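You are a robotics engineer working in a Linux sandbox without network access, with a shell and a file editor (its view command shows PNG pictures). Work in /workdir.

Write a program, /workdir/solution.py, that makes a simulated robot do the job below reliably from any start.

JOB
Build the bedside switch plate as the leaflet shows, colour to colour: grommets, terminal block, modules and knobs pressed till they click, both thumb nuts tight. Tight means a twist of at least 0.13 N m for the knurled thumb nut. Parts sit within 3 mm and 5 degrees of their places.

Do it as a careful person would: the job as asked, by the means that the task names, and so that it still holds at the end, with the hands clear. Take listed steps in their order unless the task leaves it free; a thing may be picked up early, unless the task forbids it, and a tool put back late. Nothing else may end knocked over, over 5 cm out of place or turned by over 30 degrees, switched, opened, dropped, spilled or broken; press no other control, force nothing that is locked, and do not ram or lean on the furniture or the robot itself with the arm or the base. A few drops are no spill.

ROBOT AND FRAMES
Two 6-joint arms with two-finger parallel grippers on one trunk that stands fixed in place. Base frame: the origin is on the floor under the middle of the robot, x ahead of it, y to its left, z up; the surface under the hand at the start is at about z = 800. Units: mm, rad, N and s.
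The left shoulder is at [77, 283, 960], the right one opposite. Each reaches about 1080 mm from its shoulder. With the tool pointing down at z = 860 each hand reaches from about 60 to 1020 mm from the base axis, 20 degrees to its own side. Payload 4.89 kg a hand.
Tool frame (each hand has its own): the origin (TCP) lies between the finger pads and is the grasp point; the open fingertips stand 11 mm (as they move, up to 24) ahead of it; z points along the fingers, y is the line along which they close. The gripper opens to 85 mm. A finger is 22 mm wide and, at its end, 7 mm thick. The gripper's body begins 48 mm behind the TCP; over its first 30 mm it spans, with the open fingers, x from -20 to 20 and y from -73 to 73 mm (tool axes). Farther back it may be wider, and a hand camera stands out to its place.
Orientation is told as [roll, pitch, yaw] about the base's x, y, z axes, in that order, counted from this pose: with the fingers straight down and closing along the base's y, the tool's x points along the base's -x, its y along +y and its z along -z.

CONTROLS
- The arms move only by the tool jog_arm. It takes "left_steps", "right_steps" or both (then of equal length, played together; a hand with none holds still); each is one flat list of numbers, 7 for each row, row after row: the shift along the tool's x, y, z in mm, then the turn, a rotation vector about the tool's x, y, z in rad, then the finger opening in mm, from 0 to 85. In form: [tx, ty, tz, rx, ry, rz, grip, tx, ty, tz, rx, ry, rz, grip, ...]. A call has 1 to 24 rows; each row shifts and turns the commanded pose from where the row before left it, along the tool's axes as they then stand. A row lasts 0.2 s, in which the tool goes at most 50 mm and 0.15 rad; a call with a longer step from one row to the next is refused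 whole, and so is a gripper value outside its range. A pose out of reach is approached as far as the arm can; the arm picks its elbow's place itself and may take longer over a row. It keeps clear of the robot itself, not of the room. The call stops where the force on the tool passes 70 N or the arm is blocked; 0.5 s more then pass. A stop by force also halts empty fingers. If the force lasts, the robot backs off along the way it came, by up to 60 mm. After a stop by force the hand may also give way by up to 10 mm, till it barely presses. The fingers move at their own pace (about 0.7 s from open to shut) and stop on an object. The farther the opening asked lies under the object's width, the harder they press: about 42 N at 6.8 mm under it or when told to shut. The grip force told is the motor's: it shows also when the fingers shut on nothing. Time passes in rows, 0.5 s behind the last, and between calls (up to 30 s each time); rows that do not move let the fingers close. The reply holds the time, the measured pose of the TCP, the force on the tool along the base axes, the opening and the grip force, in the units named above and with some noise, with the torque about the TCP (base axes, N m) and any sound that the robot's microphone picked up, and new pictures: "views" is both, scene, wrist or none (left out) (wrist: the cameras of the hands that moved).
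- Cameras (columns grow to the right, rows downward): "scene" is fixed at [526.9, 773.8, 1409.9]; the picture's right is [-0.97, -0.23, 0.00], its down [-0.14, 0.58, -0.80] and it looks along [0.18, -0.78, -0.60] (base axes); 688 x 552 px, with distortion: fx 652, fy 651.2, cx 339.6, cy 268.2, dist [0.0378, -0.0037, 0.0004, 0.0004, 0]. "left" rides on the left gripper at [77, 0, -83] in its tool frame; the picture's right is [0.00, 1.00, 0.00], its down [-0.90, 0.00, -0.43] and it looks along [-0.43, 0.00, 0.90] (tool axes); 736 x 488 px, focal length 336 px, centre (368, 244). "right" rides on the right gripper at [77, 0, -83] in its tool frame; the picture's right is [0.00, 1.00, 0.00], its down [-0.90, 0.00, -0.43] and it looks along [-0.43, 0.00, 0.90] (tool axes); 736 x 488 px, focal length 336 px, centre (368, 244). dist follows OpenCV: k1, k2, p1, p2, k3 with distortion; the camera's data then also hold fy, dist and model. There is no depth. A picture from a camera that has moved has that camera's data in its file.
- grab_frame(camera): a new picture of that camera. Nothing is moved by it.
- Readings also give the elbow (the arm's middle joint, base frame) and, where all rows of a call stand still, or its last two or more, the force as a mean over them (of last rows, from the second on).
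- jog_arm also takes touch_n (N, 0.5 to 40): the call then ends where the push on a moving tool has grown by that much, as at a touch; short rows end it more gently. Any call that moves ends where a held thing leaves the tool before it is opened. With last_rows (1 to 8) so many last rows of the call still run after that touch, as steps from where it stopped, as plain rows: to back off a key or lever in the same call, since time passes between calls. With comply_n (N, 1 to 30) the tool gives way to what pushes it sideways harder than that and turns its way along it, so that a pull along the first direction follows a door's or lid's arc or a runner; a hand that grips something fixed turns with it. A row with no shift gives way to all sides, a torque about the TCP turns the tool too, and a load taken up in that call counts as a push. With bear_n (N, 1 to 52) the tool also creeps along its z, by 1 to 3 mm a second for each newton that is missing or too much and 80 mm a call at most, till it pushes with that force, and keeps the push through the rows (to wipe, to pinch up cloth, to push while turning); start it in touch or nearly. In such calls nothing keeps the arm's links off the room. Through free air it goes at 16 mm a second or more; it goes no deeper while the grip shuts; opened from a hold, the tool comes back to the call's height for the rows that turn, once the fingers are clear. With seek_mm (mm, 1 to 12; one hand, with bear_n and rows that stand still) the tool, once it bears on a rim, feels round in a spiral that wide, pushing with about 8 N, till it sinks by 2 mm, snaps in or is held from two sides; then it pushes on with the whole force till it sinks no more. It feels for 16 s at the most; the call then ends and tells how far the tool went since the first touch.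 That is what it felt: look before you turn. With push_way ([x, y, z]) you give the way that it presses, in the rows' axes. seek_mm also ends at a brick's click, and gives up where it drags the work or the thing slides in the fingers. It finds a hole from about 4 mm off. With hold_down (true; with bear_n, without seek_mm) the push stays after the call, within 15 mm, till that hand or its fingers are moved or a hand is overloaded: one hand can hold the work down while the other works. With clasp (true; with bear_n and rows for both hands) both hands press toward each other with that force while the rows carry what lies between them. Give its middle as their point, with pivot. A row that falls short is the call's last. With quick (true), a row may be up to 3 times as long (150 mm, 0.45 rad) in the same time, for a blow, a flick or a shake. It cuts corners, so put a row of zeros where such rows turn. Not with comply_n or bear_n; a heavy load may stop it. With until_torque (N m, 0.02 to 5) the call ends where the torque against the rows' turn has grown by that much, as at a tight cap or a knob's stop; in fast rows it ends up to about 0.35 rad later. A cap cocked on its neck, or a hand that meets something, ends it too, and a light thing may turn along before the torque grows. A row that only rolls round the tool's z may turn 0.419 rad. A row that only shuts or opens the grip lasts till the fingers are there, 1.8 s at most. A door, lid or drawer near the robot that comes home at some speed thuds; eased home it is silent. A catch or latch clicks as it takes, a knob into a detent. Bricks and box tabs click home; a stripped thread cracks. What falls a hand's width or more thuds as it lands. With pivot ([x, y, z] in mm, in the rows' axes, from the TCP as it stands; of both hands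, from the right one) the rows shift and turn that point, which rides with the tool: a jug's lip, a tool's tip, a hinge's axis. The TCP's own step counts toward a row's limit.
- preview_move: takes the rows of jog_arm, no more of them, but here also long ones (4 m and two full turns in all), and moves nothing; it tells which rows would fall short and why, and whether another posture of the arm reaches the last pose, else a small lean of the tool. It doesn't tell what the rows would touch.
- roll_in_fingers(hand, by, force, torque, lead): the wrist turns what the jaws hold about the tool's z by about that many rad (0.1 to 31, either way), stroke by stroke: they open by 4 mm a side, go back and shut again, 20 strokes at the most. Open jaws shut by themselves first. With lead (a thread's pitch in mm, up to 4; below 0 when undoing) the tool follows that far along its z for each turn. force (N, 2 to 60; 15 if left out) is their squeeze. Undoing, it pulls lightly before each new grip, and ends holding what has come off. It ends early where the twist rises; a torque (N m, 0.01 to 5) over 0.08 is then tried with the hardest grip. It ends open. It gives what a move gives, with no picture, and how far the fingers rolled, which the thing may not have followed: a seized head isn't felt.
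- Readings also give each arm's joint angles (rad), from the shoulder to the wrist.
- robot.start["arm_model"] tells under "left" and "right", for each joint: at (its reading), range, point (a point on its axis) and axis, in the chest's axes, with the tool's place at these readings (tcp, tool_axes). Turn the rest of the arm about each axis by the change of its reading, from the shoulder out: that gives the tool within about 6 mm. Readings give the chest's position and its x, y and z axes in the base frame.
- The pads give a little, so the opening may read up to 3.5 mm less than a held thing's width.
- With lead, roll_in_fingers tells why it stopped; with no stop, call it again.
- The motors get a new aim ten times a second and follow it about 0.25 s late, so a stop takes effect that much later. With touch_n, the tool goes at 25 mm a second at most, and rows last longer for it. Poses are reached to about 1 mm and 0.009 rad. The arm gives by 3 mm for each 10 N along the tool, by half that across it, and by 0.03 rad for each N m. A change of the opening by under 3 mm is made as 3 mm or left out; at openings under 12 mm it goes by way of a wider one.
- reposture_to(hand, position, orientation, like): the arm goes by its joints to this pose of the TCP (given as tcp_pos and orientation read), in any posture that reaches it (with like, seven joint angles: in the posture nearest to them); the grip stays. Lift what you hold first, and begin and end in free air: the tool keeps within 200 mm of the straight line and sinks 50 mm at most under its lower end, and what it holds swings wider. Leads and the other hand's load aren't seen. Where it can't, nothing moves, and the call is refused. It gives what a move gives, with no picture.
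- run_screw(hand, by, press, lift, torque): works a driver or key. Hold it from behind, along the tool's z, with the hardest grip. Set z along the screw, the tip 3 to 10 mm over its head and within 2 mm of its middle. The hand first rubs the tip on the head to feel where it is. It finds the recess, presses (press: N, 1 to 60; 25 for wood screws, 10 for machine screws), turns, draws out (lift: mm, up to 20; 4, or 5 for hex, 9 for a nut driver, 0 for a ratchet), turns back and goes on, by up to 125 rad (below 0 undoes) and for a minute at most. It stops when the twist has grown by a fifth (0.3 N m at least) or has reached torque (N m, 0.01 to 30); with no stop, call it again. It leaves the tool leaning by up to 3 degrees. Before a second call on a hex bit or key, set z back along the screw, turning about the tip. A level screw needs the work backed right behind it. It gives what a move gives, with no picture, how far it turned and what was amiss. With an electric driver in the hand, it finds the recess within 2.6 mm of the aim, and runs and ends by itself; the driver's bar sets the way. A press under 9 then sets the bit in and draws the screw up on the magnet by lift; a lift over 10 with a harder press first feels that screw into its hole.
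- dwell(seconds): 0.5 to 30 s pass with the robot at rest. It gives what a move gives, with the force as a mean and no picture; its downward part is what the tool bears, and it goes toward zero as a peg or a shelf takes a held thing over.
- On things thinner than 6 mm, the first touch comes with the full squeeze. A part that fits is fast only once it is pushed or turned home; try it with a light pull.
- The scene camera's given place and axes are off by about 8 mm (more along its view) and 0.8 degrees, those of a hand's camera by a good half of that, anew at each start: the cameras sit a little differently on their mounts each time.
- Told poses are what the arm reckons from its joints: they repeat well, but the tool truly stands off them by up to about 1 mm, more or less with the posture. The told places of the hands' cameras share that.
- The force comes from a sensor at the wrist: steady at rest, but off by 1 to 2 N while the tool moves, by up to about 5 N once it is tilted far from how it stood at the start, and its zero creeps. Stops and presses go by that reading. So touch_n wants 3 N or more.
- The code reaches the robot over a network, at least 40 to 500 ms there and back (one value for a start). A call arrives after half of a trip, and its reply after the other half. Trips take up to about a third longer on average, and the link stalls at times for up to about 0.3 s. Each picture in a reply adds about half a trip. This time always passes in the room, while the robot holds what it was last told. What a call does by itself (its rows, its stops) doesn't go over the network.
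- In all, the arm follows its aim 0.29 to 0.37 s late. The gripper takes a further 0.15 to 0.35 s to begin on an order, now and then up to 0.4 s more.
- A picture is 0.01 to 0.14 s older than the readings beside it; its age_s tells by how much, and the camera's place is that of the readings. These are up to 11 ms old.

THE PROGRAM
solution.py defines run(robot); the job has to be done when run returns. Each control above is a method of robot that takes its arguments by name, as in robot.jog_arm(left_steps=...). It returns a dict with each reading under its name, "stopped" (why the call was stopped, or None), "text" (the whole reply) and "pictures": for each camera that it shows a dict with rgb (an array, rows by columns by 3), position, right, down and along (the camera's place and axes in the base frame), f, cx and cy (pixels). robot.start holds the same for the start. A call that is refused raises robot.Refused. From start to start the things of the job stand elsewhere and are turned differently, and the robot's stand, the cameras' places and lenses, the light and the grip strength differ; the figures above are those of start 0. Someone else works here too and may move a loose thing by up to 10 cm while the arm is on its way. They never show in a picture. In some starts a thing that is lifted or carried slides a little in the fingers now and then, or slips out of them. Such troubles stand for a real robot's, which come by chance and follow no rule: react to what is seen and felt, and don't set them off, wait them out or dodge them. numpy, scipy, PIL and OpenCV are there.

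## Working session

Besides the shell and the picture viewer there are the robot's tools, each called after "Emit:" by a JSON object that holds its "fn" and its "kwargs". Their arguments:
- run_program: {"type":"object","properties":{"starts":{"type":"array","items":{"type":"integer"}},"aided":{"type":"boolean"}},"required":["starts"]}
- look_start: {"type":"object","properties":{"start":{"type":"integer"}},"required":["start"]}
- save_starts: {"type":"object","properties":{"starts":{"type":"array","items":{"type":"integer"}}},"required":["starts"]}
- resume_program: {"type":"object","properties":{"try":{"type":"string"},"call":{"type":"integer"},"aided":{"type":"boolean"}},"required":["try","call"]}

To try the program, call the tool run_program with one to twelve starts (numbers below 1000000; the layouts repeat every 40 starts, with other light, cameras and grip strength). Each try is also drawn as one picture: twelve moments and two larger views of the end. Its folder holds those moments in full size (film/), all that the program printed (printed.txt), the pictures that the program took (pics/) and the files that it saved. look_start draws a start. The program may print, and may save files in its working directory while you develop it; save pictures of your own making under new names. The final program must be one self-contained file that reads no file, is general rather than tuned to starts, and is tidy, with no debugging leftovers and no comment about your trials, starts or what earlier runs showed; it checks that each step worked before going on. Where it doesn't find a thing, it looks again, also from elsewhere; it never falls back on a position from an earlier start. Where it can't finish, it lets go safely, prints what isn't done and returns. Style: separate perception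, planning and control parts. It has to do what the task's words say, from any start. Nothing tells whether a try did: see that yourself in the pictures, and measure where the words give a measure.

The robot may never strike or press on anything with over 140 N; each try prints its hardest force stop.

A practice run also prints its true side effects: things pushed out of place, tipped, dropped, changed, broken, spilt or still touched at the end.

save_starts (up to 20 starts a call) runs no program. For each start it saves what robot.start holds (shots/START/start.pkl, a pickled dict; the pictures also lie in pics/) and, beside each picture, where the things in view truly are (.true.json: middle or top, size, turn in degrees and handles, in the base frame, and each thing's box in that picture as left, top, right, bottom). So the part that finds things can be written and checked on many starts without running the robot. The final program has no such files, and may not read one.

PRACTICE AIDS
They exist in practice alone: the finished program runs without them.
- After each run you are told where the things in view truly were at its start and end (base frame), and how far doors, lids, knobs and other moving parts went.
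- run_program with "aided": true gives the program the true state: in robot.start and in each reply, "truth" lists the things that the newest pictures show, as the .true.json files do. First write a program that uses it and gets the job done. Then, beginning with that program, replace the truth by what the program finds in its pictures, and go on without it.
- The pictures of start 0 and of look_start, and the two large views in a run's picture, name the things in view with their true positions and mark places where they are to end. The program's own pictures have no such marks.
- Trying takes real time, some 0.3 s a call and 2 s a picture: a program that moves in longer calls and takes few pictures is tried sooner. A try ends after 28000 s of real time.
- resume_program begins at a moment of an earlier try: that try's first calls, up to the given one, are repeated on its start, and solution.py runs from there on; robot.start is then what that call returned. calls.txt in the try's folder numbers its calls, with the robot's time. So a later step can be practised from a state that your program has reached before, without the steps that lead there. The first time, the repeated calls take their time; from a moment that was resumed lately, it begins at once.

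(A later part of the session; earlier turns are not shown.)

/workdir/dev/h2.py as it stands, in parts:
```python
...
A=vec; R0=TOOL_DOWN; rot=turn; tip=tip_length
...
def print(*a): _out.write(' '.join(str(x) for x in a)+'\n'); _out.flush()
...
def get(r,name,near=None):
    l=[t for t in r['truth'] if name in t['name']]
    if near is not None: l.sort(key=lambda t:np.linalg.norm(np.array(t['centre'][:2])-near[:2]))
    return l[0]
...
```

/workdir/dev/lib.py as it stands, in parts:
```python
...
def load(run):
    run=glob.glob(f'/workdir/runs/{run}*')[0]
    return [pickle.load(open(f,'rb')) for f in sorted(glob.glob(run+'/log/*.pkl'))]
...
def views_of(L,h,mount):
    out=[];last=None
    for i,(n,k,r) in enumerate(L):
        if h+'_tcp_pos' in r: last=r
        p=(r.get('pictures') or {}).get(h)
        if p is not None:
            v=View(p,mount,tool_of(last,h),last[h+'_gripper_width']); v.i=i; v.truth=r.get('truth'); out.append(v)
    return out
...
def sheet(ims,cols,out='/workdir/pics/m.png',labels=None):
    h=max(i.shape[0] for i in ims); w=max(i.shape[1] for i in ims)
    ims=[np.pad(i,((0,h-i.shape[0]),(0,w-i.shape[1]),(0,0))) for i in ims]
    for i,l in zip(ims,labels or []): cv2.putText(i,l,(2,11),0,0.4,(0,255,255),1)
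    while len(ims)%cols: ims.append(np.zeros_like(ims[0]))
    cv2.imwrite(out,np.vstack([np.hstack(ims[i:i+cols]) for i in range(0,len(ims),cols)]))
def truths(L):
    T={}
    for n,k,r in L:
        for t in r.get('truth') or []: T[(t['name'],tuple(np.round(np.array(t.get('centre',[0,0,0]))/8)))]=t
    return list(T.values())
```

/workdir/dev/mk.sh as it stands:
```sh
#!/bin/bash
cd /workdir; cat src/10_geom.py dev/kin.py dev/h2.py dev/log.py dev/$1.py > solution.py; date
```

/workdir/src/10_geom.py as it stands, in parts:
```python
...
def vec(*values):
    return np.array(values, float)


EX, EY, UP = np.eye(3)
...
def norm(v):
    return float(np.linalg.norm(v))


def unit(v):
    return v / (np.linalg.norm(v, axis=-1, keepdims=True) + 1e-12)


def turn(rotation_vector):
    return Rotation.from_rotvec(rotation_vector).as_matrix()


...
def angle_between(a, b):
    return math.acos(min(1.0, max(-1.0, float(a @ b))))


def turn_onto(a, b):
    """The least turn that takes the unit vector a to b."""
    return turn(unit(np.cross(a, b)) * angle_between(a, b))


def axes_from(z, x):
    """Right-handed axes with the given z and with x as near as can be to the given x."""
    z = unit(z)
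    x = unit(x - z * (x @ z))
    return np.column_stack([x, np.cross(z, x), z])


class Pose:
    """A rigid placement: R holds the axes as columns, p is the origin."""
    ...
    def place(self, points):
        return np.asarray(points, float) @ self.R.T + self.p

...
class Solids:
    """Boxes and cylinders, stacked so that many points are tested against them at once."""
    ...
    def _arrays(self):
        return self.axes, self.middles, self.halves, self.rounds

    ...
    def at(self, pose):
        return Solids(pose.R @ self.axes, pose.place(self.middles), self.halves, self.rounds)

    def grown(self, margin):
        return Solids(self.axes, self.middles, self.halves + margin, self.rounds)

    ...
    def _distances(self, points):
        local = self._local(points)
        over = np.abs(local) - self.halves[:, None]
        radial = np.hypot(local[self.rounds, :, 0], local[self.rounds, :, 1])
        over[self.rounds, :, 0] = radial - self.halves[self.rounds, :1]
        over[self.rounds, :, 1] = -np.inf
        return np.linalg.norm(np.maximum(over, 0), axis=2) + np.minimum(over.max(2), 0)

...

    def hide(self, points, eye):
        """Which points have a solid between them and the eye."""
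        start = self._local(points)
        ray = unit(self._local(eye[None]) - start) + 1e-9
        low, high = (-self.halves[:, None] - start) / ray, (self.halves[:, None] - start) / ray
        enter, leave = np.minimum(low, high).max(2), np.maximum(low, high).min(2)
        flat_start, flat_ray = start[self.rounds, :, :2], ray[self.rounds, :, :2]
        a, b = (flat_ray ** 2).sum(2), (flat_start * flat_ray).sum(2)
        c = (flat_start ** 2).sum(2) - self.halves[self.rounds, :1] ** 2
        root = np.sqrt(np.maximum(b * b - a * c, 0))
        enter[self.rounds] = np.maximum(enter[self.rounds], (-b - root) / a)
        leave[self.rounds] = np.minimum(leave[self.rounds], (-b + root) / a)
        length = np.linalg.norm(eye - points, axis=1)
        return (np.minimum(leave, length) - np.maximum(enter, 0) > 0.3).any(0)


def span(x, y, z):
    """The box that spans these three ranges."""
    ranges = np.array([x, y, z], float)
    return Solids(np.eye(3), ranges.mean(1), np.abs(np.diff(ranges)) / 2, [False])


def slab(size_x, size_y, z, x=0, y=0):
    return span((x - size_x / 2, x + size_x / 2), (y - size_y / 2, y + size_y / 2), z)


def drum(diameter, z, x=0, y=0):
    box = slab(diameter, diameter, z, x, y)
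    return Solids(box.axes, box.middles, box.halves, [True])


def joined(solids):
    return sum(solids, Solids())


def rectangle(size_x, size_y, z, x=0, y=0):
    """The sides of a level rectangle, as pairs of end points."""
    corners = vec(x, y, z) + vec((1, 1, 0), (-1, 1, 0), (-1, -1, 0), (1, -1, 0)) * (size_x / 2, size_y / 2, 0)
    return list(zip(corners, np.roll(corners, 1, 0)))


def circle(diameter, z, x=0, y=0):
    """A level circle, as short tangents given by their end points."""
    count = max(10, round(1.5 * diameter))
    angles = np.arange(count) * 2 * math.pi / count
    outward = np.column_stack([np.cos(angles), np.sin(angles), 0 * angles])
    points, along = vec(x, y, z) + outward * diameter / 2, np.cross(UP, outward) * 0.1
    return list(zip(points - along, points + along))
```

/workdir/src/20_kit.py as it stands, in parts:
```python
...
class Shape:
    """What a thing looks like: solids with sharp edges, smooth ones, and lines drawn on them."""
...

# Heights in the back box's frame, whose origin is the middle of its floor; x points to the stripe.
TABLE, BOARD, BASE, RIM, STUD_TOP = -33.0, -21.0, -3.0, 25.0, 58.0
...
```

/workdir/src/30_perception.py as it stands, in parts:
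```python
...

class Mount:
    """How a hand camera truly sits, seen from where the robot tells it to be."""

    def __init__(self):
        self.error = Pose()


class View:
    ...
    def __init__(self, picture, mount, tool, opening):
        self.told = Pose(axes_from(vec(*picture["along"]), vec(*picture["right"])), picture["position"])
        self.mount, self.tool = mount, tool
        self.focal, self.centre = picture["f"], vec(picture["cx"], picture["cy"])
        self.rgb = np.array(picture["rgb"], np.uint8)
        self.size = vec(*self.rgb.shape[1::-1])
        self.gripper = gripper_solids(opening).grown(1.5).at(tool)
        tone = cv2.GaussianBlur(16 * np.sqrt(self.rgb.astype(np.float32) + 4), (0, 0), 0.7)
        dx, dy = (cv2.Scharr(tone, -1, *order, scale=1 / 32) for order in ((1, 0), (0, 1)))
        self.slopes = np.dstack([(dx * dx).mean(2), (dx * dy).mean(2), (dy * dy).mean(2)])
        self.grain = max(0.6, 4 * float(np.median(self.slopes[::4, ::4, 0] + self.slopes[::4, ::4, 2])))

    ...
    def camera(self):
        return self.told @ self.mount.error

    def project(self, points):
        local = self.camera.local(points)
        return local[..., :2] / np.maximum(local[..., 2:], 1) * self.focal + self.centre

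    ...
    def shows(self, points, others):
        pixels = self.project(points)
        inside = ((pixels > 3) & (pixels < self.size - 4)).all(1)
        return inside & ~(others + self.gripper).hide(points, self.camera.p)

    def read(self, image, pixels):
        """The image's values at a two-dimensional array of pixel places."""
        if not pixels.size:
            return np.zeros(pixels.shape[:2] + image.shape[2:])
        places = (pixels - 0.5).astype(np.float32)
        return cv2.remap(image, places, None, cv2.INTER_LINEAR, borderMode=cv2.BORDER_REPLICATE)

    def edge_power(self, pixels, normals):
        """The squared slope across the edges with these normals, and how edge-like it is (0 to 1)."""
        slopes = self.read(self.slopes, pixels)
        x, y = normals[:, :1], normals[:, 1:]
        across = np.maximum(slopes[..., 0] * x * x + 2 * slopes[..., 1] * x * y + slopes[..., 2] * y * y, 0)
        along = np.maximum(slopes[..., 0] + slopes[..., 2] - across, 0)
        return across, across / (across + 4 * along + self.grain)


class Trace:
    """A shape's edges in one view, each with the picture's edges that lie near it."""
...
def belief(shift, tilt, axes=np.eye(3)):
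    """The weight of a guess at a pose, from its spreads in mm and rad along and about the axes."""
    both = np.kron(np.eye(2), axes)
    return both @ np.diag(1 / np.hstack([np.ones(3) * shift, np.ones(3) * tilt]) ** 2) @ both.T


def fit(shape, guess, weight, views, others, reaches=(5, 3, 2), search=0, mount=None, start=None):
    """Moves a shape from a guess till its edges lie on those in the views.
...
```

View /workdir/pics/m.png

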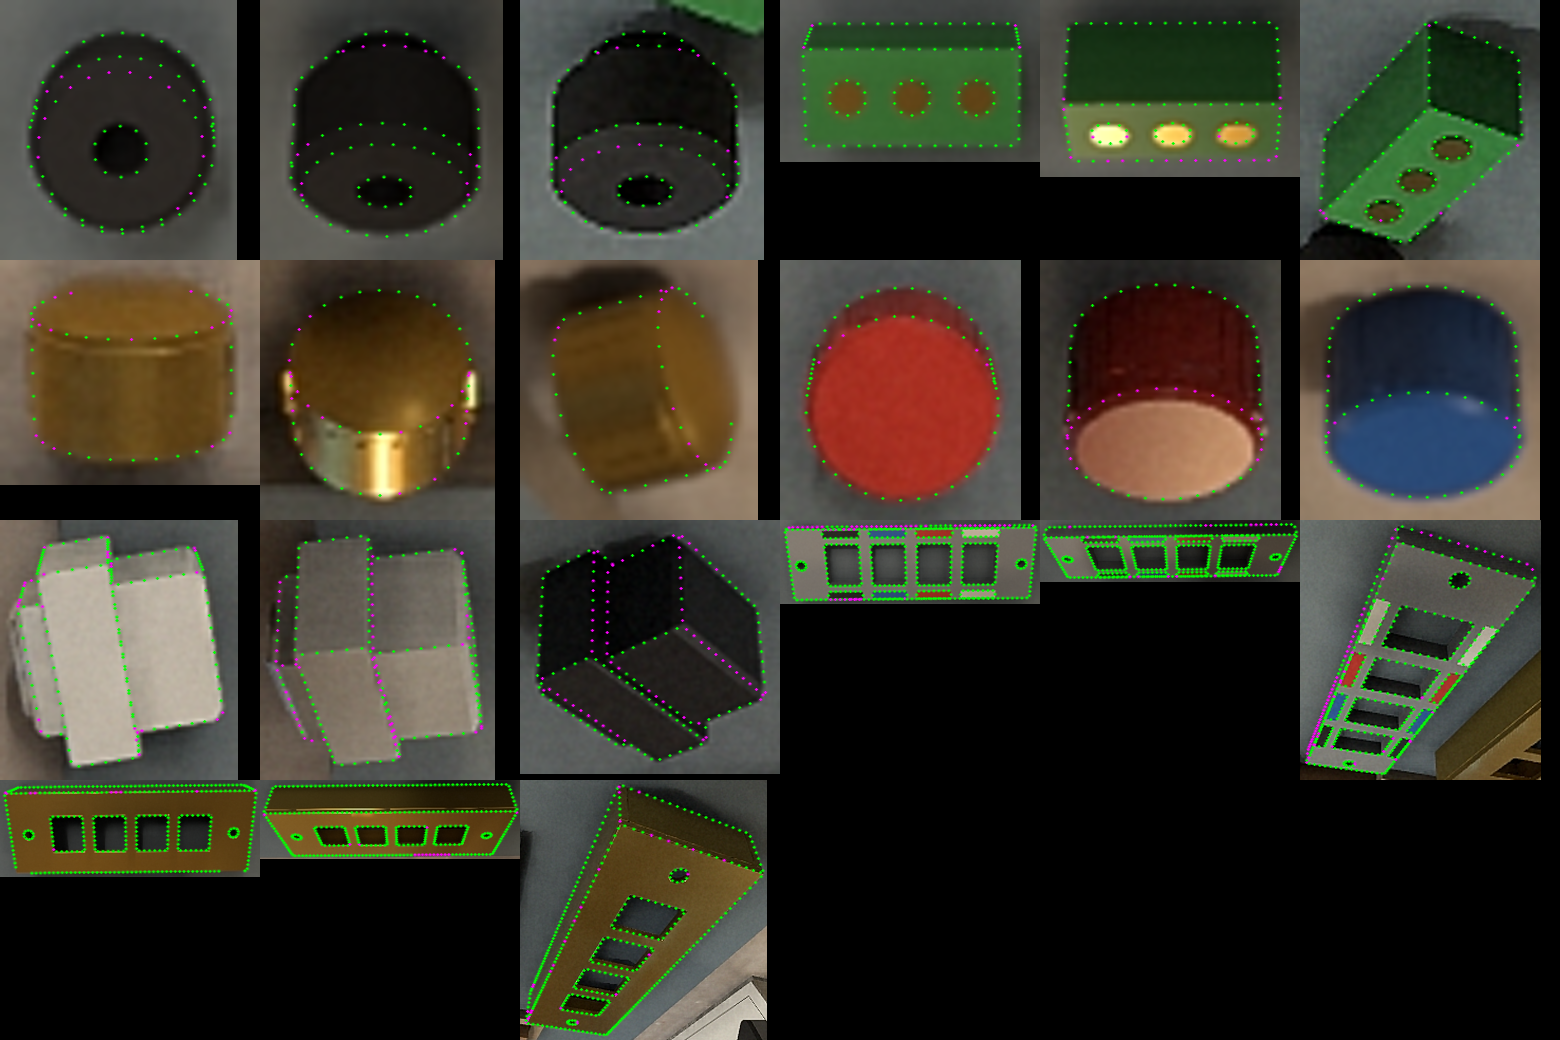

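```bash
cd /workdir && python3 - <<'E'
s=open('src/10_geom.py').read()
s=s.replace('''    def hide(self, points, eye):''','''    def top(self, points):
        """The height of the highest of these upright solids over or under each point."""
        columns = Solids(self.axes, self.middles, self.halves + 1e4 * UP, self.rounds)
        tops = self.middles[:, 2:] + self.halves[:, 2:]
        return np.where(columns._distances(points) < 0, tops, 0).max(0)

    def corners(self):
        """For each solid, points whose hull it is."""
        box = vec(*itertools.product(SIDES, repeat=3))
        prism = vec(*((math.cos(a), math.sin(a), z) for a in np.arange(16) * math.pi / 8 for z in SIDES))
        return [middle + ((prism if is_round else box) * half) @ axes.T
                for axes, middle, half, is_round in zip(*self._arrays())]

    def hide(self, points, eye):''')
open('src/10_geom.py','w').write(s)

s=open('src/20_kit.py').read()
i=s.index("# Heights in the back box's frame")
s=s[:i]+'''class Kind:
    """A kind of part. Its frame has its origin under its middle and lies as the box's when fitted."""

    def __init__(self, name, colour, shape, waist, body=None, marks=(), hole=None, keyed=False):
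        self.name, self.colour, self.shape = name, colour, shape
        self.waist = waist                      # the solid that the fingers take
        self.body = body or shape.solids        # the solids that have its colour
        self.marks = marks                      # (point, colour) on its top face
        self.hole = hole                        # the height of the end opposite a blind hole
        self.keyed = keyed                      # whether a half turn about z matters
        self.round = bool(waist.rounds[0])
        self.long = shape.radius > 60
        self.corners = np.vstack(shape.solids.corners())

    def alike(self, a, b):
        """The angle between two sets of axes, for all that can be seen of the part."""
        if self.round:
            return angle_between(a[:, 2], b[:, 2])
        turns = [np.eye(3)] if self.keyed else [np.eye(3), np.diag([-1, -1, 1])]
        return math.acos(min(1, max(max(np.trace(a.T @ b @ half) - 1 for half in turns) / 2, -1)))

    def faces(self):
        """The part's own directions that point up when it rests on level ground."""
        return [UP, EX, -UP] if self.round else [UP, EX, EY, -UP]


# Heights in the back box's frame, whose origin is the middle of its floor; x points to the stripe.
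TABLE, BOARD, BASE, RIM, PLATE_TOP, STUD_TOP = -33.0, -21.0, -3.0, 25.0, 49.0, 58.0
STUD_Y = 68
SLOTS = {"white": 42, "red": 14, "blue": -14, "black": -42}

STRIPE = slab(16, 200, (BASE, BASE), x=44.1)
STUDS = joined(drum(4.7, (RIM, STUD_TOP), y=STUD_Y * side) for side in SIDES)
STEEL = slab(56, 160, (BASE, RIM))
CLEATS = joined(span((x * a, x * b), (y * c, y * d), (BOARD, BOARD + 9))
                for x in SIDES for y in SIDES for a, b, c, d in ((56, 67, 76, 117), (26, 56, 106, 117)))
BACK_BOX = Shape(
    joined([slab(110, 210, (BOARD, BASE)), slab(51, 155, (BASE, 0)), STUDS]
           + [span((25 * side, 28 * side), (-80, 80), (BASE, RIM)) for side in SIDES]
           + [span((-28, 28), (77 * side, 80 * side), (BASE, RIM)) for side in SIDES]
           + [span((-9, 9), (61 * side, 77 * side), (RIM - 3, RIM)) for side in SIDES]
           + [drum(20, (0, 3.5), y=40 * side) for side in SIDES]),
    lines=rectangle(16, 200, BASE, x=44.1) + circle(16, 3.5, y=40) + circle(16, 3.5, y=-40), spacing=4.0)
WORK_BOARD = Shape(slab(280, 720, (TABLE, BOARD), x=10), spacing=10.0)


def windows(size_x, size_y, z):
    holes = circle(6.3, z, y=STUD_Y) + circle(6.3, z, y=-STUD_Y)
    return holes + [side for y in SLOTS.values() for side in rectangle(size_x, size_y, z, y=y)]


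def module_kind(name, colour, top=Solids()):
    flange = slab(34, 23.7, (15, 27))
    body = slab(26, 20, (0, 15)) + flange + slab(23, 19.5, (27, 31.7))
    return Kind(name, colour, Shape(body + top), flange, body)


def knob_kind(colour):
    side = drum(22, (0, 14.6))
    return Kind(colour + " knob", colour, Shape(side, circle(7, 0), drum(19, (14.6, 16))), side, hole=16)


GROMMET = Kind(
    "grommet", "black",
    Shape(drum(18.9, (4.8, 14.3)), circle(16.7, 16) + circle(5.5, 16) + circle(11, 0) + circle(5.5, 0),
          drum(11, (0, 2.4)) + drum(14, (2.4, 4.8)) + drum(16.7, (14.3, 16))),
    drum(19, (4.8, 14.3)))
BLOCK = Kind(
    "terminal block", "green",
    Shape(slab(14, 30, (0, 14.8)), [line for y in (-9, 0, 9) for line in circle(5, 14.8, y=y)]),
    slab(14, 30, (0, 15)), marks=[((0, y, 15), "brass") for y in (-9, 0, 9)])
FRAME = Kind(
    "grid frame", "white",
    Shape(slab(45.8, 150, (0, 8)),
          windows(27, 21.1, 8) + windows(27, 21.1, 0)
          + [line for y in SLOTS.values() for side in SIDES for line in rectangle(5, 22, 8, 20 * side, y)[1::2]],
          spacing=3.0),
    slab(46, 150, (0, 8)), keyed=True,
    marks=[((20 * side, SLOTS[colour] + y, 8), colour) for colour in ("red", "blue") for side in SIDES for y in (-5, 5)])
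PLATE = Kind("faceplate", "brass", Shape(slab(56, 160, (0, 23.6)), windows(24.5, 21, 23.6), spacing=3.0),
             slab(56, 160, (0, 23)))
NUT = Kind(
    "thumb nut", "brass",
    Shape(drum(18.9, (0, 11.4)), circle(5.5, 0), drum(13, (11.4, 12.9)) + drum(6, (12.9, 14))),
    drum(19, (0, 11.4)), hole=14)
SHAFT = drum(6, (31.7, 44))
MODULES = [module_kind("rocker switch", "white"), module_kind("red dimmer", "red", SHAFT),
           module_kind("blue dimmer", "blue", SHAFT), module_kind("charger", "black")]
KNOBS = [knob_kind("red"), knob_kind("blue")]

# The leaflet's steps, in order: what goes where in the box's frame.
LEAFLET = ([(GROMMET, vec(0, 40 * side, 0)) for side in SIDES]
           + [(BLOCK, vec(0, 0, 0)), (FRAME, vec(0, 0, RIM))]
           + [(kind, vec(0, SLOTS[kind.colour], 18)) for kind in MODULES]
           + [(PLATE, vec(0, 0, RIM))]
           + [(NUT, vec(0, STUD_Y * side, PLATE_TOP)) for side in SIDES]
           + [(kind, vec(0, SLOTS[kind.colour], 51)) for kind in KNOBS])
'''
open('src/20_kit.py','w').write(s)

s=open('src/30_perception.py').read()
s=s.replace('''        self.error = Pose()
''','''        self.error = Pose()
        self.cast = np.zeros(2)
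''').replace('"""How a hand camera truly sits, seen from where the robot tells it to be."""','"""How a hand camera truly sits, seen from where it is told to be, and its colour cast."""')
s=s.replace('''    def edge_power(self''','''    def paint(self, image, solids, value):
        for corners in solids.corners():
            if (self.camera.local(corners)[:, 2] > 1).any():
                fill_hull(image, self.project(corners), value)
        return image

    def shades(self):
        """Per pixel, on a log scale: brightness, red against green, and blue against green."""
        level = np.log(cv2.GaussianBlur(self.rgb.astype(np.float32), (0, 0), 1.0) + 6)
        return np.dstack([level.mean(2), level[..., ::2] - level[..., 1:2] - np.float32(self.mount.cast)])

    def sort_colours(self, covered):
        """Notes for each colour of the kit how much each pixel has it; covered hides the ground."""
        shades = self.shades()
        light, red, blue = cv2.split(shades)
        warmth = red - blue
        bare = self.paint((np.hypot(red, blue) < 0.33).astype(np.uint8), covered + self.gripper, 0)[::6, ::6]
        nearest = tuple(ndimage.distance_transform_edt(bare == 0, return_distances=False, return_indices=True))
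        width = int(np.clip(130 / 6 * self.focal / max(self.camera.p[2] - 800, 1), 15, 61)) | 1

        def over_ground(image, scale, offset):
            coarse = cv2.convertScaleAbs(cv2.blur(image, (5, 5))[::6, ::6][nearest] + offset, alpha=scale)
            ground = cv2.medianBlur(coarse, width).astype(np.float32) / scale - offset
            return image - cv2.resize(ground, image.shape[::-1])

        lighter, warmer = over_ground(light, 45, 0), over_ground(cv2.blur(warmth, (3, 3)), 200, 0.5)
        tests = {
            "red": [ramp(red, 0.5, 0.75)],
            "blue": [ramp(blue - red, 0.25, 0.5)],
            "green": [ramp(-red, 0.05, 0.2), ramp(-blue, 0.2, 0.4)],
            "brass": [ramp(-blue, 0.3, 0.5), ramp(red, -0.1, 0.05), ramp(red, 0.6, 0.45)],
            "black": [ramp(-lighter, 0.42, 0.7), ramp(np.hypot(red, blue), 0.4, 0.25)],
            "white": [ramp(warmth, 0.02, 0.06), ramp(warmth, 0.26, 0.2), ramp(lighter, -0.55, -0.35),
                      ramp(np.abs(warmer) / 0.045 + np.maximum(lighter, 0) / 0.25, 0.6, 1.4)],
        }
        self.colours = {name: (255 * np.min(ramps, 0)).astype(np.uint8) for name, ramps in tests.items()}

    def edge_power(self''')
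s=s.replace('''class Mount:''','''def ramp(values, zero, one):
    return np.clip((values - zero) / (one - zero), 0, 1)


def fill_hull(image, pixels, value):
    corners = np.round((np.clip(pixels, -5000, 5000) - 0.5) * 8).astype(np.int32)
    cv2.fillConvexPoly(image, cv2.convexHull(corners), value, shift=3)


class Mount:''')
s=s.replace("        self.gripper = gripper","        self.colours = None\n        self.gripper = gripper")
open('src/30_perception.py','w').write(s)
E
cat > src/35_scene.py <<'E'


def support(shape, pose, views, others):
    """The share of the shape's visible edges that the views show where the pose puts them."""
    shown = np.hstack([Trace(view, shape, pose, others).support() for view in views])
    return float(shown.sum() / max(len(shown), 15))


class Patch:
    """A view's evidence for a colour (-1 to 1), on a grid that faces the camera through a point."""

    def __init__(self, view, evidence, centre, radius, cell):
        self.cell, self.distance = cell, norm(centre - view.camera.p)
        self.frame = Pose(axes_from(centre - view.camera.p, view.camera.R[:, 0]), centre)
        self.half = math.ceil(radius / cell)
        steps = np.arange(-self.half, self.half + 1) * cell
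        points = self.frame.place(np.stack([*np.meshgrid(steps, steps), np.zeros((len(steps),) * 2)], -1))
        pixels = view.project(points)
        self.values = view.read(evidence, pixels) * ((pixels > 0) & (pixels < view.size)).all(2)

    def cells(self, points):
        local = self.frame.local(points)
        return local[..., :2] * (self.distance / self.cell) / (self.distance + local[..., 2:])

    def silhouette(self, hulls, half):
        image = np.zeros((2 * half + 1,) * 2, np.float32)
        for corners in hulls:
            fill_hull(image, self.cells(corners) + half + 0.5, 1)
        return image


def attitudes(kind):
    """Axes to try for a loose part: resting on any face and, for small ones, leaning."""
    ups = kind.faces()
    if not kind.long:
        for polar in np.radians(np.arange(22.5, 180, 22.5)):
            count = 1 if kind.round else 2 * round(3.5 * math.sin(polar))
            ups += [turn(UP * math.pi * i / count) @ turn(EY * polar) @ UP for i in range(count)]
    step = min(0.35, 5.5 / kind.shape.radius)
    found = []
    for up in {tuple(up.round(3) + 0) for up in ups}:
        level = axes_from(vec(*up), vec(0.6, 0.8, 0.01)).T
        whole = 2 * math.pi if abs(up[2]) < 1 or kind.keyed else step if kind.round else math.pi
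        found += [turn(UP * yaw) @ level for yaw in np.linspace(0, whole, math.ceil(whole / step), endpoint=False)]
    return found


class Sighting:
    """A loose part where it was last seen."""

    def __init__(self, kind, pose, score=0.0, edges=0.0, fill=0.0):
        self.kind, self.pose, self.score, self.edges, self.fill = kind, pose, score, edges, fill

    @property
    def middle(self):
        return self.pose.place(self.kind.shape.middle)

    @property
    def sure(self):
        return self.edges > 0.4 and self.fill > 0.35 and self.score > 0.65

    def solids(self):
        return self.kind.shape.solids.at(self.pose)


class Finder:
    """Looks for one kind of part in some views, given all else that is known of the scene."""

    def __init__(self, scene, kind, views):
        self.scene, self.kind, self.views = scene, kind, views
        self.others = scene.solids()
        explained = scene.coloured(kind.colour).grown(1.5)
        self.evidence = {view: view.paint(view.colours[kind.colour] / np.float32(127.5) - 1, explained + view.gripper, 0)
                         for view in views}

    def likely_places(self, count):
        """Places over the ground that have the colour in most of the views, the best first."""
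        points = self.scene.ground + UP * min(11, self.kind.shape.high[2])
        total, seen = np.zeros(points.shape[:2]), np.full(points.shape[:2], 0.01)
        for view in self.views:
            pixels = view.project(points)
            value = view.read(self.evidence[view], pixels) * ((pixels > 0) & (pixels < view.size)).all(2)
            total += np.maximum(value, 0)
            seen += value != 0
        radius = self.kind.shape.radius / self.scene.CELL
        density = ndimage.gaussian_filter(total / np.maximum(seen, 1), 0.4 * radius)
        peaks = (density == ndimage.maximum_filter(density, int(radius) | 1)) & (density > 0.15)
        return points[peaks][np.argsort(-density[peaks])[:count]]

    def best_views(self, place):
        around = place + 0.6 * self.kind.shape.radius * vec(EX, -EX, EY, -EY, UP * 0.1)
        ranked = sorted(((view.shows(around, self.others).mean(), view) for view in self.views),
                        key=lambda pair: norm(pair[1].camera.p - place) / (pair[0] + 0.01) ** 2)
        return [view for share, view in ranked[:3] if share > 0.5]

    def scan(self, place, views, count):
        """The unlike poses near a place whose silhouettes best cover the colour."""
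        kind, middle = self.kind, self.kind.shape.middle
        cell, stray = (2.0, 36) if kind.long else (1.2, 12)
        steps = np.arange(-stray, stray + 0.1, cell * 1.25)
        places = place + vec(*itertools.product(steps, steps, (-8, -4, 0, 12) if kind.long else np.arange(-6, 13, 2)))
        heights = places[:, 2] - self.scene.fixed().top(places)
        half = math.ceil(1.05 * kind.shape.radius / cell)
        patches = [Patch(view, self.evidence[view], place, half * cell + 1.5 * stray + 6, cell) for view in views]
        lookups = [tuple(np.clip(np.round(patch.cells(places)).astype(int) + patch.half - half,
                                 0, 2 * (patch.half - half)).T[::-1]) for patch in patches]
        hulls, found = [corners - middle for corners in kind.body.corners()], []
        for R in attitudes(kind):
            turned = [corners @ R.T + place for corners in hulls]
            cover = sum(cv2.matchTemplate(patch.values, patch.silhouette(turned, half), cv2.TM_CCORR)[lookup]
                        for patch, lookup in zip(patches, lookups))
            cover = cover - 0.5 * np.minimum(np.abs(heights + ((kind.corners - middle) @ R[2]).min()), 6)
            found.append((cover.max(), Pose(R, places[cover.argmax()] - R @ middle)))
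        found.sort(key=lambda pair: -pair[0])
        kept = []
        for cover, pose in found:
            if len(kept) < count and cover > 0.5 * found[0][0] and all(kind.alike(pose.R, k.R) > 0.55 for k in kept):
                kept.append(pose)
        return kept

    def settled(self, pose):
        """The nearest pose in which the part rests flat on the ground under it."""
        kind, up = self.kind, pose.R[2]
        faces = [UP, -UP, unit(up * (1, 1, 0) + 1e-6 * EX)] if kind.round else [*np.eye(3), *-np.eye(3)]
        R = turn_onto(pose.R @ max(faces, key=lambda face: face @ up), UP) @ pose.R
        middle = pose.place(kind.shape.middle)
        middle[2] = self.scene.fixed().top(middle[None])[0] - ((kind.corners - kind.shape.middle) @ R[2]).min()
        return Pose(R, middle - R @ kind.shape.middle)

    def mark_agreement(self, pose, views):
        """How well the views show the part's marks and its hole on the ends that should have them."""
        kind, votes = self.kind, []
        others = self.others + kind.shape.solids.at(pose)
        for view in views:
            facing = float(unit(view.camera.p - pose.p) @ pose.z)
            for point, colour in kind.marks:
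                point = pose.place([point])
                if facing > 0.3 and view.shows(point, others)[0]:
                    votes.append(view.read(view.colours[colour], view.project(point)[None])[0, 0] / 127.5 - 1)
            if kind.hole and abs(facing) > 0.3:
                end = UP * kind.hole * (facing > 0)
                rings = [[end + a - UP * 0.5 * (radius > 2) * (facing > 0) for a, _ in circle(2 * radius, 0)[:10]]
                         for radius in (1.2, 3.3)]
                rings[1] = (np.array(rings[1]) - end) * (1.9, 1.9, 1) + end
                inner, outer = np.median(view.read(view.rgb, view.project(pose.place(rings))).max(2), 1) + 6
                votes.append(-np.sign(facing) * (2 * ramp(math.log(outer / inner), 0.15, 0.5) - 1) * min(1, 2 * abs(facing)))
        return float(np.sum(votes) / max(len(votes), 2))

    def judged(self, pose, views, bonus):
        kind, fills, spills = self.kind, [], []
        for view in views:
            patch = Patch(view, self.evidence[view], pose.place(kind.shape.middle), 1.1 * kind.shape.radius + 5, 1.0)
            inside = patch.silhouette(kind.body.at(pose).corners(), patch.half) > 0
            rim = ndimage.binary_dilation(inside, iterations=4) & ~inside
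            fills.append(patch.values[inside])
            spills.append(patch.values[rim])
        fill, spill = (np.maximum(values, 0).sum() / max(np.count_nonzero(values), 0.5 * len(values), 1)
                       for values in map(np.hstack, (fills, spills)))
        edges = support(kind.shape, pose, views, self.others)
        score = edges + 0.5 * (fill - spill) + 0.1 * self.mark_agreement(pose, views) + bonus
        return Sighting(kind, pose, score, edges, fill)

    def refined(self, pose, views):
        """The better of a free fit from this pose and one that rests flat."""
        shape = self.kind.shape
        free = fit(shape, pose, belief(4, 0.3), views, self.others, (6, 4, 3, 2) if self.kind.long else (4, 3, 2))
        found = [self.judged(free, views, 0)]
        flat = self.settled(free)
        if self.kind.alike(flat.R, free.R) < 0.45 and abs(flat.place(shape.middle)[2] - found[0].middle[2]) < 7:
            flat = fit(shape, flat, belief((4, 4, 0.5), (0.004, 0.004, 0.3)), views, self.others, (3, 2, 2))
            found.append(self.judged(flat, views, 0.04))
        return max(found, key=lambda sighting: sighting.score)

    def recognise(self, place):
        """The best reading of what lies at a place."""
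        views = self.best_views(place)
        found = [self.refined(pose, views) for pose in self.scan(place, views, 6)] if views else []
        return max(found, key=lambda sighting: sighting.score, default=None)


class Scene:
    """What is known of the work place: the board, the box, the parts in it and the loose ones."""

    CELL = 3.0

    def __init__(self, box):
        self.box, self.board = box, box
        self.fitted, self.loose = [], []
        self.ground = None

    def fixed(self):
        built = joined(kind.shape.solids.at(Pose(None, seat)) for kind, seat in self.fitted)
        table = slab(3000, 3000, (TABLE - 50, TABLE))
        return (BACK_BOX.solids + built).at(self.box) + (WORK_BOARD.solids + CLEATS + table).at(self.board)

    def solids(self):
        return self.fixed() + joined(sighting.solids() for sighting in self.loose)

    def coloured(self, colour):
        """The known things that show this colour."""
        own = {"blue": STRIPE, "white": STEEL + CLEATS, "black": STEEL, "brass": BACK_BOX.solids + CLEATS}
        things = [(kind, self.box @ Pose(None, seat)) for kind, seat in self.fitted]
        things += [(sighting.kind, sighting.pose) for sighting in self.loose]
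        return own.get(colour, Solids()).at(self.box) + joined(
            kind.shape.solids.at(pose) for kind, pose in things
            if colour == kind.colour or (kind.long and colour == "black") or (kind is FRAME and colour != "brass")
            or (kind is BLOCK and colour == "brass"))

    def missing(self):
        """The kinds of which a part is neither fitted nor seen, the large ones first."""
        kinds = [kind for kind, _ in LEAFLET]
        for kind in [kind for kind, _ in self.fitted] + [sighting.kind for sighting in self.loose]:
            kinds.remove(kind)
        return sorted(kinds, key=lambda kind: -kind.shape.radius)

    def update(self, views, doubted=None):
        """Checks the loose parts that these views show, and looks in them for the missing ones."""
        grid = np.meshgrid(np.arange(-400, 175, self.CELL), np.arange(-520, 500, self.CELL), [0])
        self.ground = self.board.place(np.stack(grid, -1)[:, :, 0])
        self.ground[..., 2] = [self.fixed().top(row) for row in self.ground[:1]][0] * 0 + self._tops(self.ground)
        for view in views:
            if view.colours is None:
                view.sort_colours(BACK_BOX.solids.at(self.box).grown(3) + CLEATS.at(self.board))
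        for sighting in list(self.loose):
            self.loose.remove(sighting)
            finder = Finder(self, sighting.kind, views)
            showing = finder.best_views(sighting.middle)
            if sighting is doubted:
                continue
            if len(showing) > 1:
                sighting = finder.refined(sighting.pose, showing)
            if sighting.sure:
                self.loose.append(sighting)
        for kind in self.missing():
            finder = Finder(self, kind, views)
            found = [finder.recognise(place) for place in finder.likely_places(3)]
            best = max(filter(None, found), key=lambda sighting: sighting.score, default=None)
            if best and best.sure:
                self.loose.append(best)

    def _tops(self, points):
        fixed = self.fixed()
        return np.array([fixed.top(row) for row in points])
E
sed -i 's/\[self.fixed().top(row) for row in self.ground\[:1\]\]\[0\] \* 0 + //' src/35_scene.py
cat >> dev/lib.py <<'E'
def calib(V,m,g):
    res=[]
    for dz in (-9,0,9):
        p=g; m.error=Pose(None,(0,0,dz))
        for se in (22,6): p=fit(BACK_BOX,g,belief((10,10,1),(.003,.003,.02)),V,Solids(),reaches=(4,4,3,2),search=se,mount=m,start=p)
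        res.append((support(BACK_BOX,p,V,Solids()),p,m.error))
    sc,p,m.error=max(res,key=lambda r:r[0])
    P=p.place([(x,y,BOARD) for x in range(-115,135,8) for y in range(-345,345,8)]); m.cast=np.zeros(2)
    m.cast=np.median(np.vstack([v.read(v.shades(),v.project(P[v.shows(P,BACK_BOX.solids.grown(12).at(p))])[None])[0] for v in V]),0)[1:]
    return p
def cmap(v):
    C={'red':(0,0,255),'blue':(255,0,0),'green':(0,255,0),'brass':(0,200,255),'black':(255,0,255),'white':(255,255,255)}
    return np.clip(v.rgb[...,::-1]*.25+sum(v.colours[k][...,None]/255.*np.array(c) for k,c in C.items()),0,255).astype(np.uint8)
NAMES={'grommet':'grommet','terminal block':'terminal','grid frame':'grid frame','faceplate':'faceplate','thumb nut':'thumb nut','rocker switch':'rocker','red dimmer':'red dimmer module','blue dimmer':'blue dimmer module','charger':'charger','red knob':'red dimmer knob','blue knob':'blue dimmer knob'}
def versus(si,T):
    l=[t for t in T if NAMES[si.kind.name] in t['name']]
    tilt=math.degrees(angle_between(si.pose.z,UP))
    s='%-14s sc %.2f e %.2f f %.2f tilt %3.0f'%(si.kind.name,si.score,si.edges,si.fill,tilt)
    if not l: return s+' no truth'
    t=min(l,key=lambda t:norm(vec(*t['centre'])-si.middle)); d=si.middle-t['centre']
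    bad=norm(d)>3.5 or abs(tilt-t['tilt'])>8
    return s+' (%3.0f) d %s %s'%(t['tilt'],d.round(1),'BAD' if bad else '')
E
cat > dev/t8.py <<'E'
exec(open('/workdir/dev/lib.py').read())
ims=[]
for s in (6,11,17,29):
    L=load(f'015_start{s}'); T=truths(L)
    B=[t for t in T if 'back box' in t['name']][0]; g=Pose(None,[*B['centre'][:2],833]); W=[]
    for h in ('left','right'):
        m=Mount(); A=views_of(L,h,m); V=A[3:7] if h=='left' else A[1:5]; p=calib(V,m,g)
        W+=(A[1:3]+A[7:]) if h=='left' else A[5:]
    sc=Scene(p); t0=time.time(); sc.update(W); print(s,'%.1fs'%(time.time()-t0),'missing',[k.name for k in sc.missing()])
    for si in sc.loose: print('   ',versus(si,T))
    ims+=[cv2.resize(cmap(v),None,fx=.7,fy=.7,interpolation=cv2.INTER_AREA) for v in (W[3],W[-2],W[-1])]
sheet(ims,3)
E
python3 dev/t8.py
```

```text
6 22.2s missing ['blue knob', 'thumb nut', 'thumb nut']
    faceplate      sc 1.09 e 0.66 f 0.78 tilt   0 (  0) d [ 0.2 -0.4 -0.1] 
    grid frame     sc 0.90 e 0.66 f 0.54 tilt   4 (  0) d [ 3.   6.7 -9.6] BAD
    red dimmer     sc 0.91 e 0.47 f 0.82 tilt  90 ( 90) d [ 1.1 -0.5 -0. ] 
    blue dimmer    sc 1.00 e 0.53 f 0.86 tilt  90 ( 90) d [ 1.7  0.3 -0.6] 
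    rocker switch  sc 0.97 e 0.53 f 0.82 tilt  90 ( 90) d [ 1.5  0.3 -0.1] 
    charger        sc 0.99 e 0.52 f 0.88 tilt  90 ( 90) d [ 2.2  0.2 -0.7] 
    terminal block sc 1.07 e 0.60 f 0.74 tilt   0 (  0) d [-0.6 -1.1  0.9] 
    red knob       sc 1.31 e 0.74 f 0.86 tilt   0 (  0) d [ 1.  -0.   0.3] 
    grommet        sc 0.97 e 0.54 f 0.86 tilt   0 (  0) d [ 0.  -1.3  0.9] 
    grommet        sc 0.97 e 0.55 f 0.88 tilt   0 (  0) d [ 0.4 -1.3  1.4] 
11 24.4s missing ['rocker switch']
    faceplate      sc 1.15 e 0.73 f 0.77 tilt 180 (  0) d [-1.2  1.2  0.1] BAD
    grid frame     sc 0.68 e 0.46 f 0.50 tilt 180 (  0) d [-0.2  7.3  0.1] BAD
    red dimmer     sc 0.88 e 0.43 f 0.82 tilt  90 ( 90) d [ 3.3  0.3 -3.2] BAD
    blue dimmer    sc 0.96 e 0.55 f 0.81 tilt  88 ( 90) d [ 0.9 -1.  -0.5] 
    charger        sc 0.92 e 0.49 f 0.81 tilt  90 ( 90) d [ 1.2  0.9 -0.8] 
    terminal block sc 1.12 e 0.63 f 0.71 tilt   0 (  0) d [ 0.3 -0.8  1.1] 
    red knob       sc 1.09 e 0.60 f 0.83 tilt  26 (  0) d [3.4 5.4 5.8] BAD
    blue knob      sc 1.07 e 0.52 f 0.87 tilt   0 (  0) d [ 1.1 -0.8  0.6] 
    grommet        sc 0.97 e 0.52 f 0.87 tilt   0 (  0) d [-0.8 -0.4  1.1] 
    grommet        sc 0.93 e 0.54 f 0.89 tilt   0 (  0) d [ 0.3 -0.7  0.8] 
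    thumb nut      sc 1.04 e 0.54 f 0.73 tilt   0 (  0) d [ 0.9 -0.9  0.2] 
    thumb nut      sc 0.89 e 0.68 f 0.48 tilt  43 (  0) d [274.7 563.5  -8.7] BAD
17 26.8s missing ['grid frame', 'thumb nut']
    faceplate      sc 1.16 e 0.74 f 0.75 tilt 180 (  0) d [ 0.2  0.5 -0.7] BAD
    red dimmer     sc 0.89 e 0.46 f 0.79 tilt   0 (  0) d [ 0.5  0.2 -1.7] 
    blue dimmer    sc 0.91 e 0.49 f 0.83 tilt 121 (120) d [ 0.8 -0.1 -3.3] 
    rocker switch  sc 0.93 e 0.55 f 0.88 tilt  90 ( 90) d [ 0.1  0.7 -0.9] 
    charger        sc 0.91 e 0.49 f 0.82 tilt  90 ( 90) d [ 0.8 -0.4 -1.8] 
    terminal block sc 0.91 e 0.48 f 0.72 tilt   0 (  0) d [-0.2  0.2  0.9] 
    red knob       sc 1.07 e 0.55 f 0.76 tilt   0 (  0) d [-0.9  0.6 -1.1] 
    blue knob      sc 1.15 e 0.59 f 0.88 tilt   0 (  0) d [-0.7  0.7 -0.6] 
    grommet        sc 0.94 e 0.55 f 0.87 tilt   0 (  0) d [0.3 0.1 0.6] 
    grommet        sc 0.95 e 0.51 f 0.87 tilt   0 (  0) d [ 0.4  0.3 -0.1] 
    thumb nut      sc 0.81 e 0.46 f 0.54 tilt  38 (  0) d [211.3 649.9  10.8] BAD
29 25.1s missing ['grid frame', 'thumb nut']
    faceplate      sc 1.07 e 0.69 f 0.76 tilt 178 (  0) d [-2.   2.2 -0.1] BAD
    red dimmer     sc 0.90 e 0.44 f 0.84 tilt  90 ( 90) d [ 1.   2.  -1.1] 
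    blue dimmer    sc 0.95 e 0.47 f 0.89 tilt  90 ( 90) d [ 1.4  2.3 -1.7] 
    rocker switch  sc 0.98 e 0.53 f 0.88 tilt  90 ( 90) d [ 2.5  1.9 -2.2] BAD
    charger        sc 0.97 e 0.51 f 0.84 tilt  90 ( 90) d [ 0.6  2.  -1.6] 
    terminal block sc 0.83 e 0.45 f 0.71 tilt 180 (  0) d [-1.5  0.6  1.4] BAD
    red knob       sc 0.92 e 0.47 f 0.83 tilt  57 ( 47) d [ 0.3  0.3 -2.8] BAD
    blue knob      sc 1.06 e 0.67 f 0.50 tilt   0 (  0) d [1.1 0.3 0.5] 
    grommet        sc 1.00 e 0.59 f 0.87 tilt   0 (  0) d [-1.8  0.9  0.5] 
    grommet        sc 0.80 e 0.43 f 0.86 tilt 180 (  0) d [-1.6  2.7  0.1] BAD
    thumb nut      sc 0.96 e 0.55 f 0.79 tilt  45 (  0) d [138.8 697.5  -8.6] BAD
```

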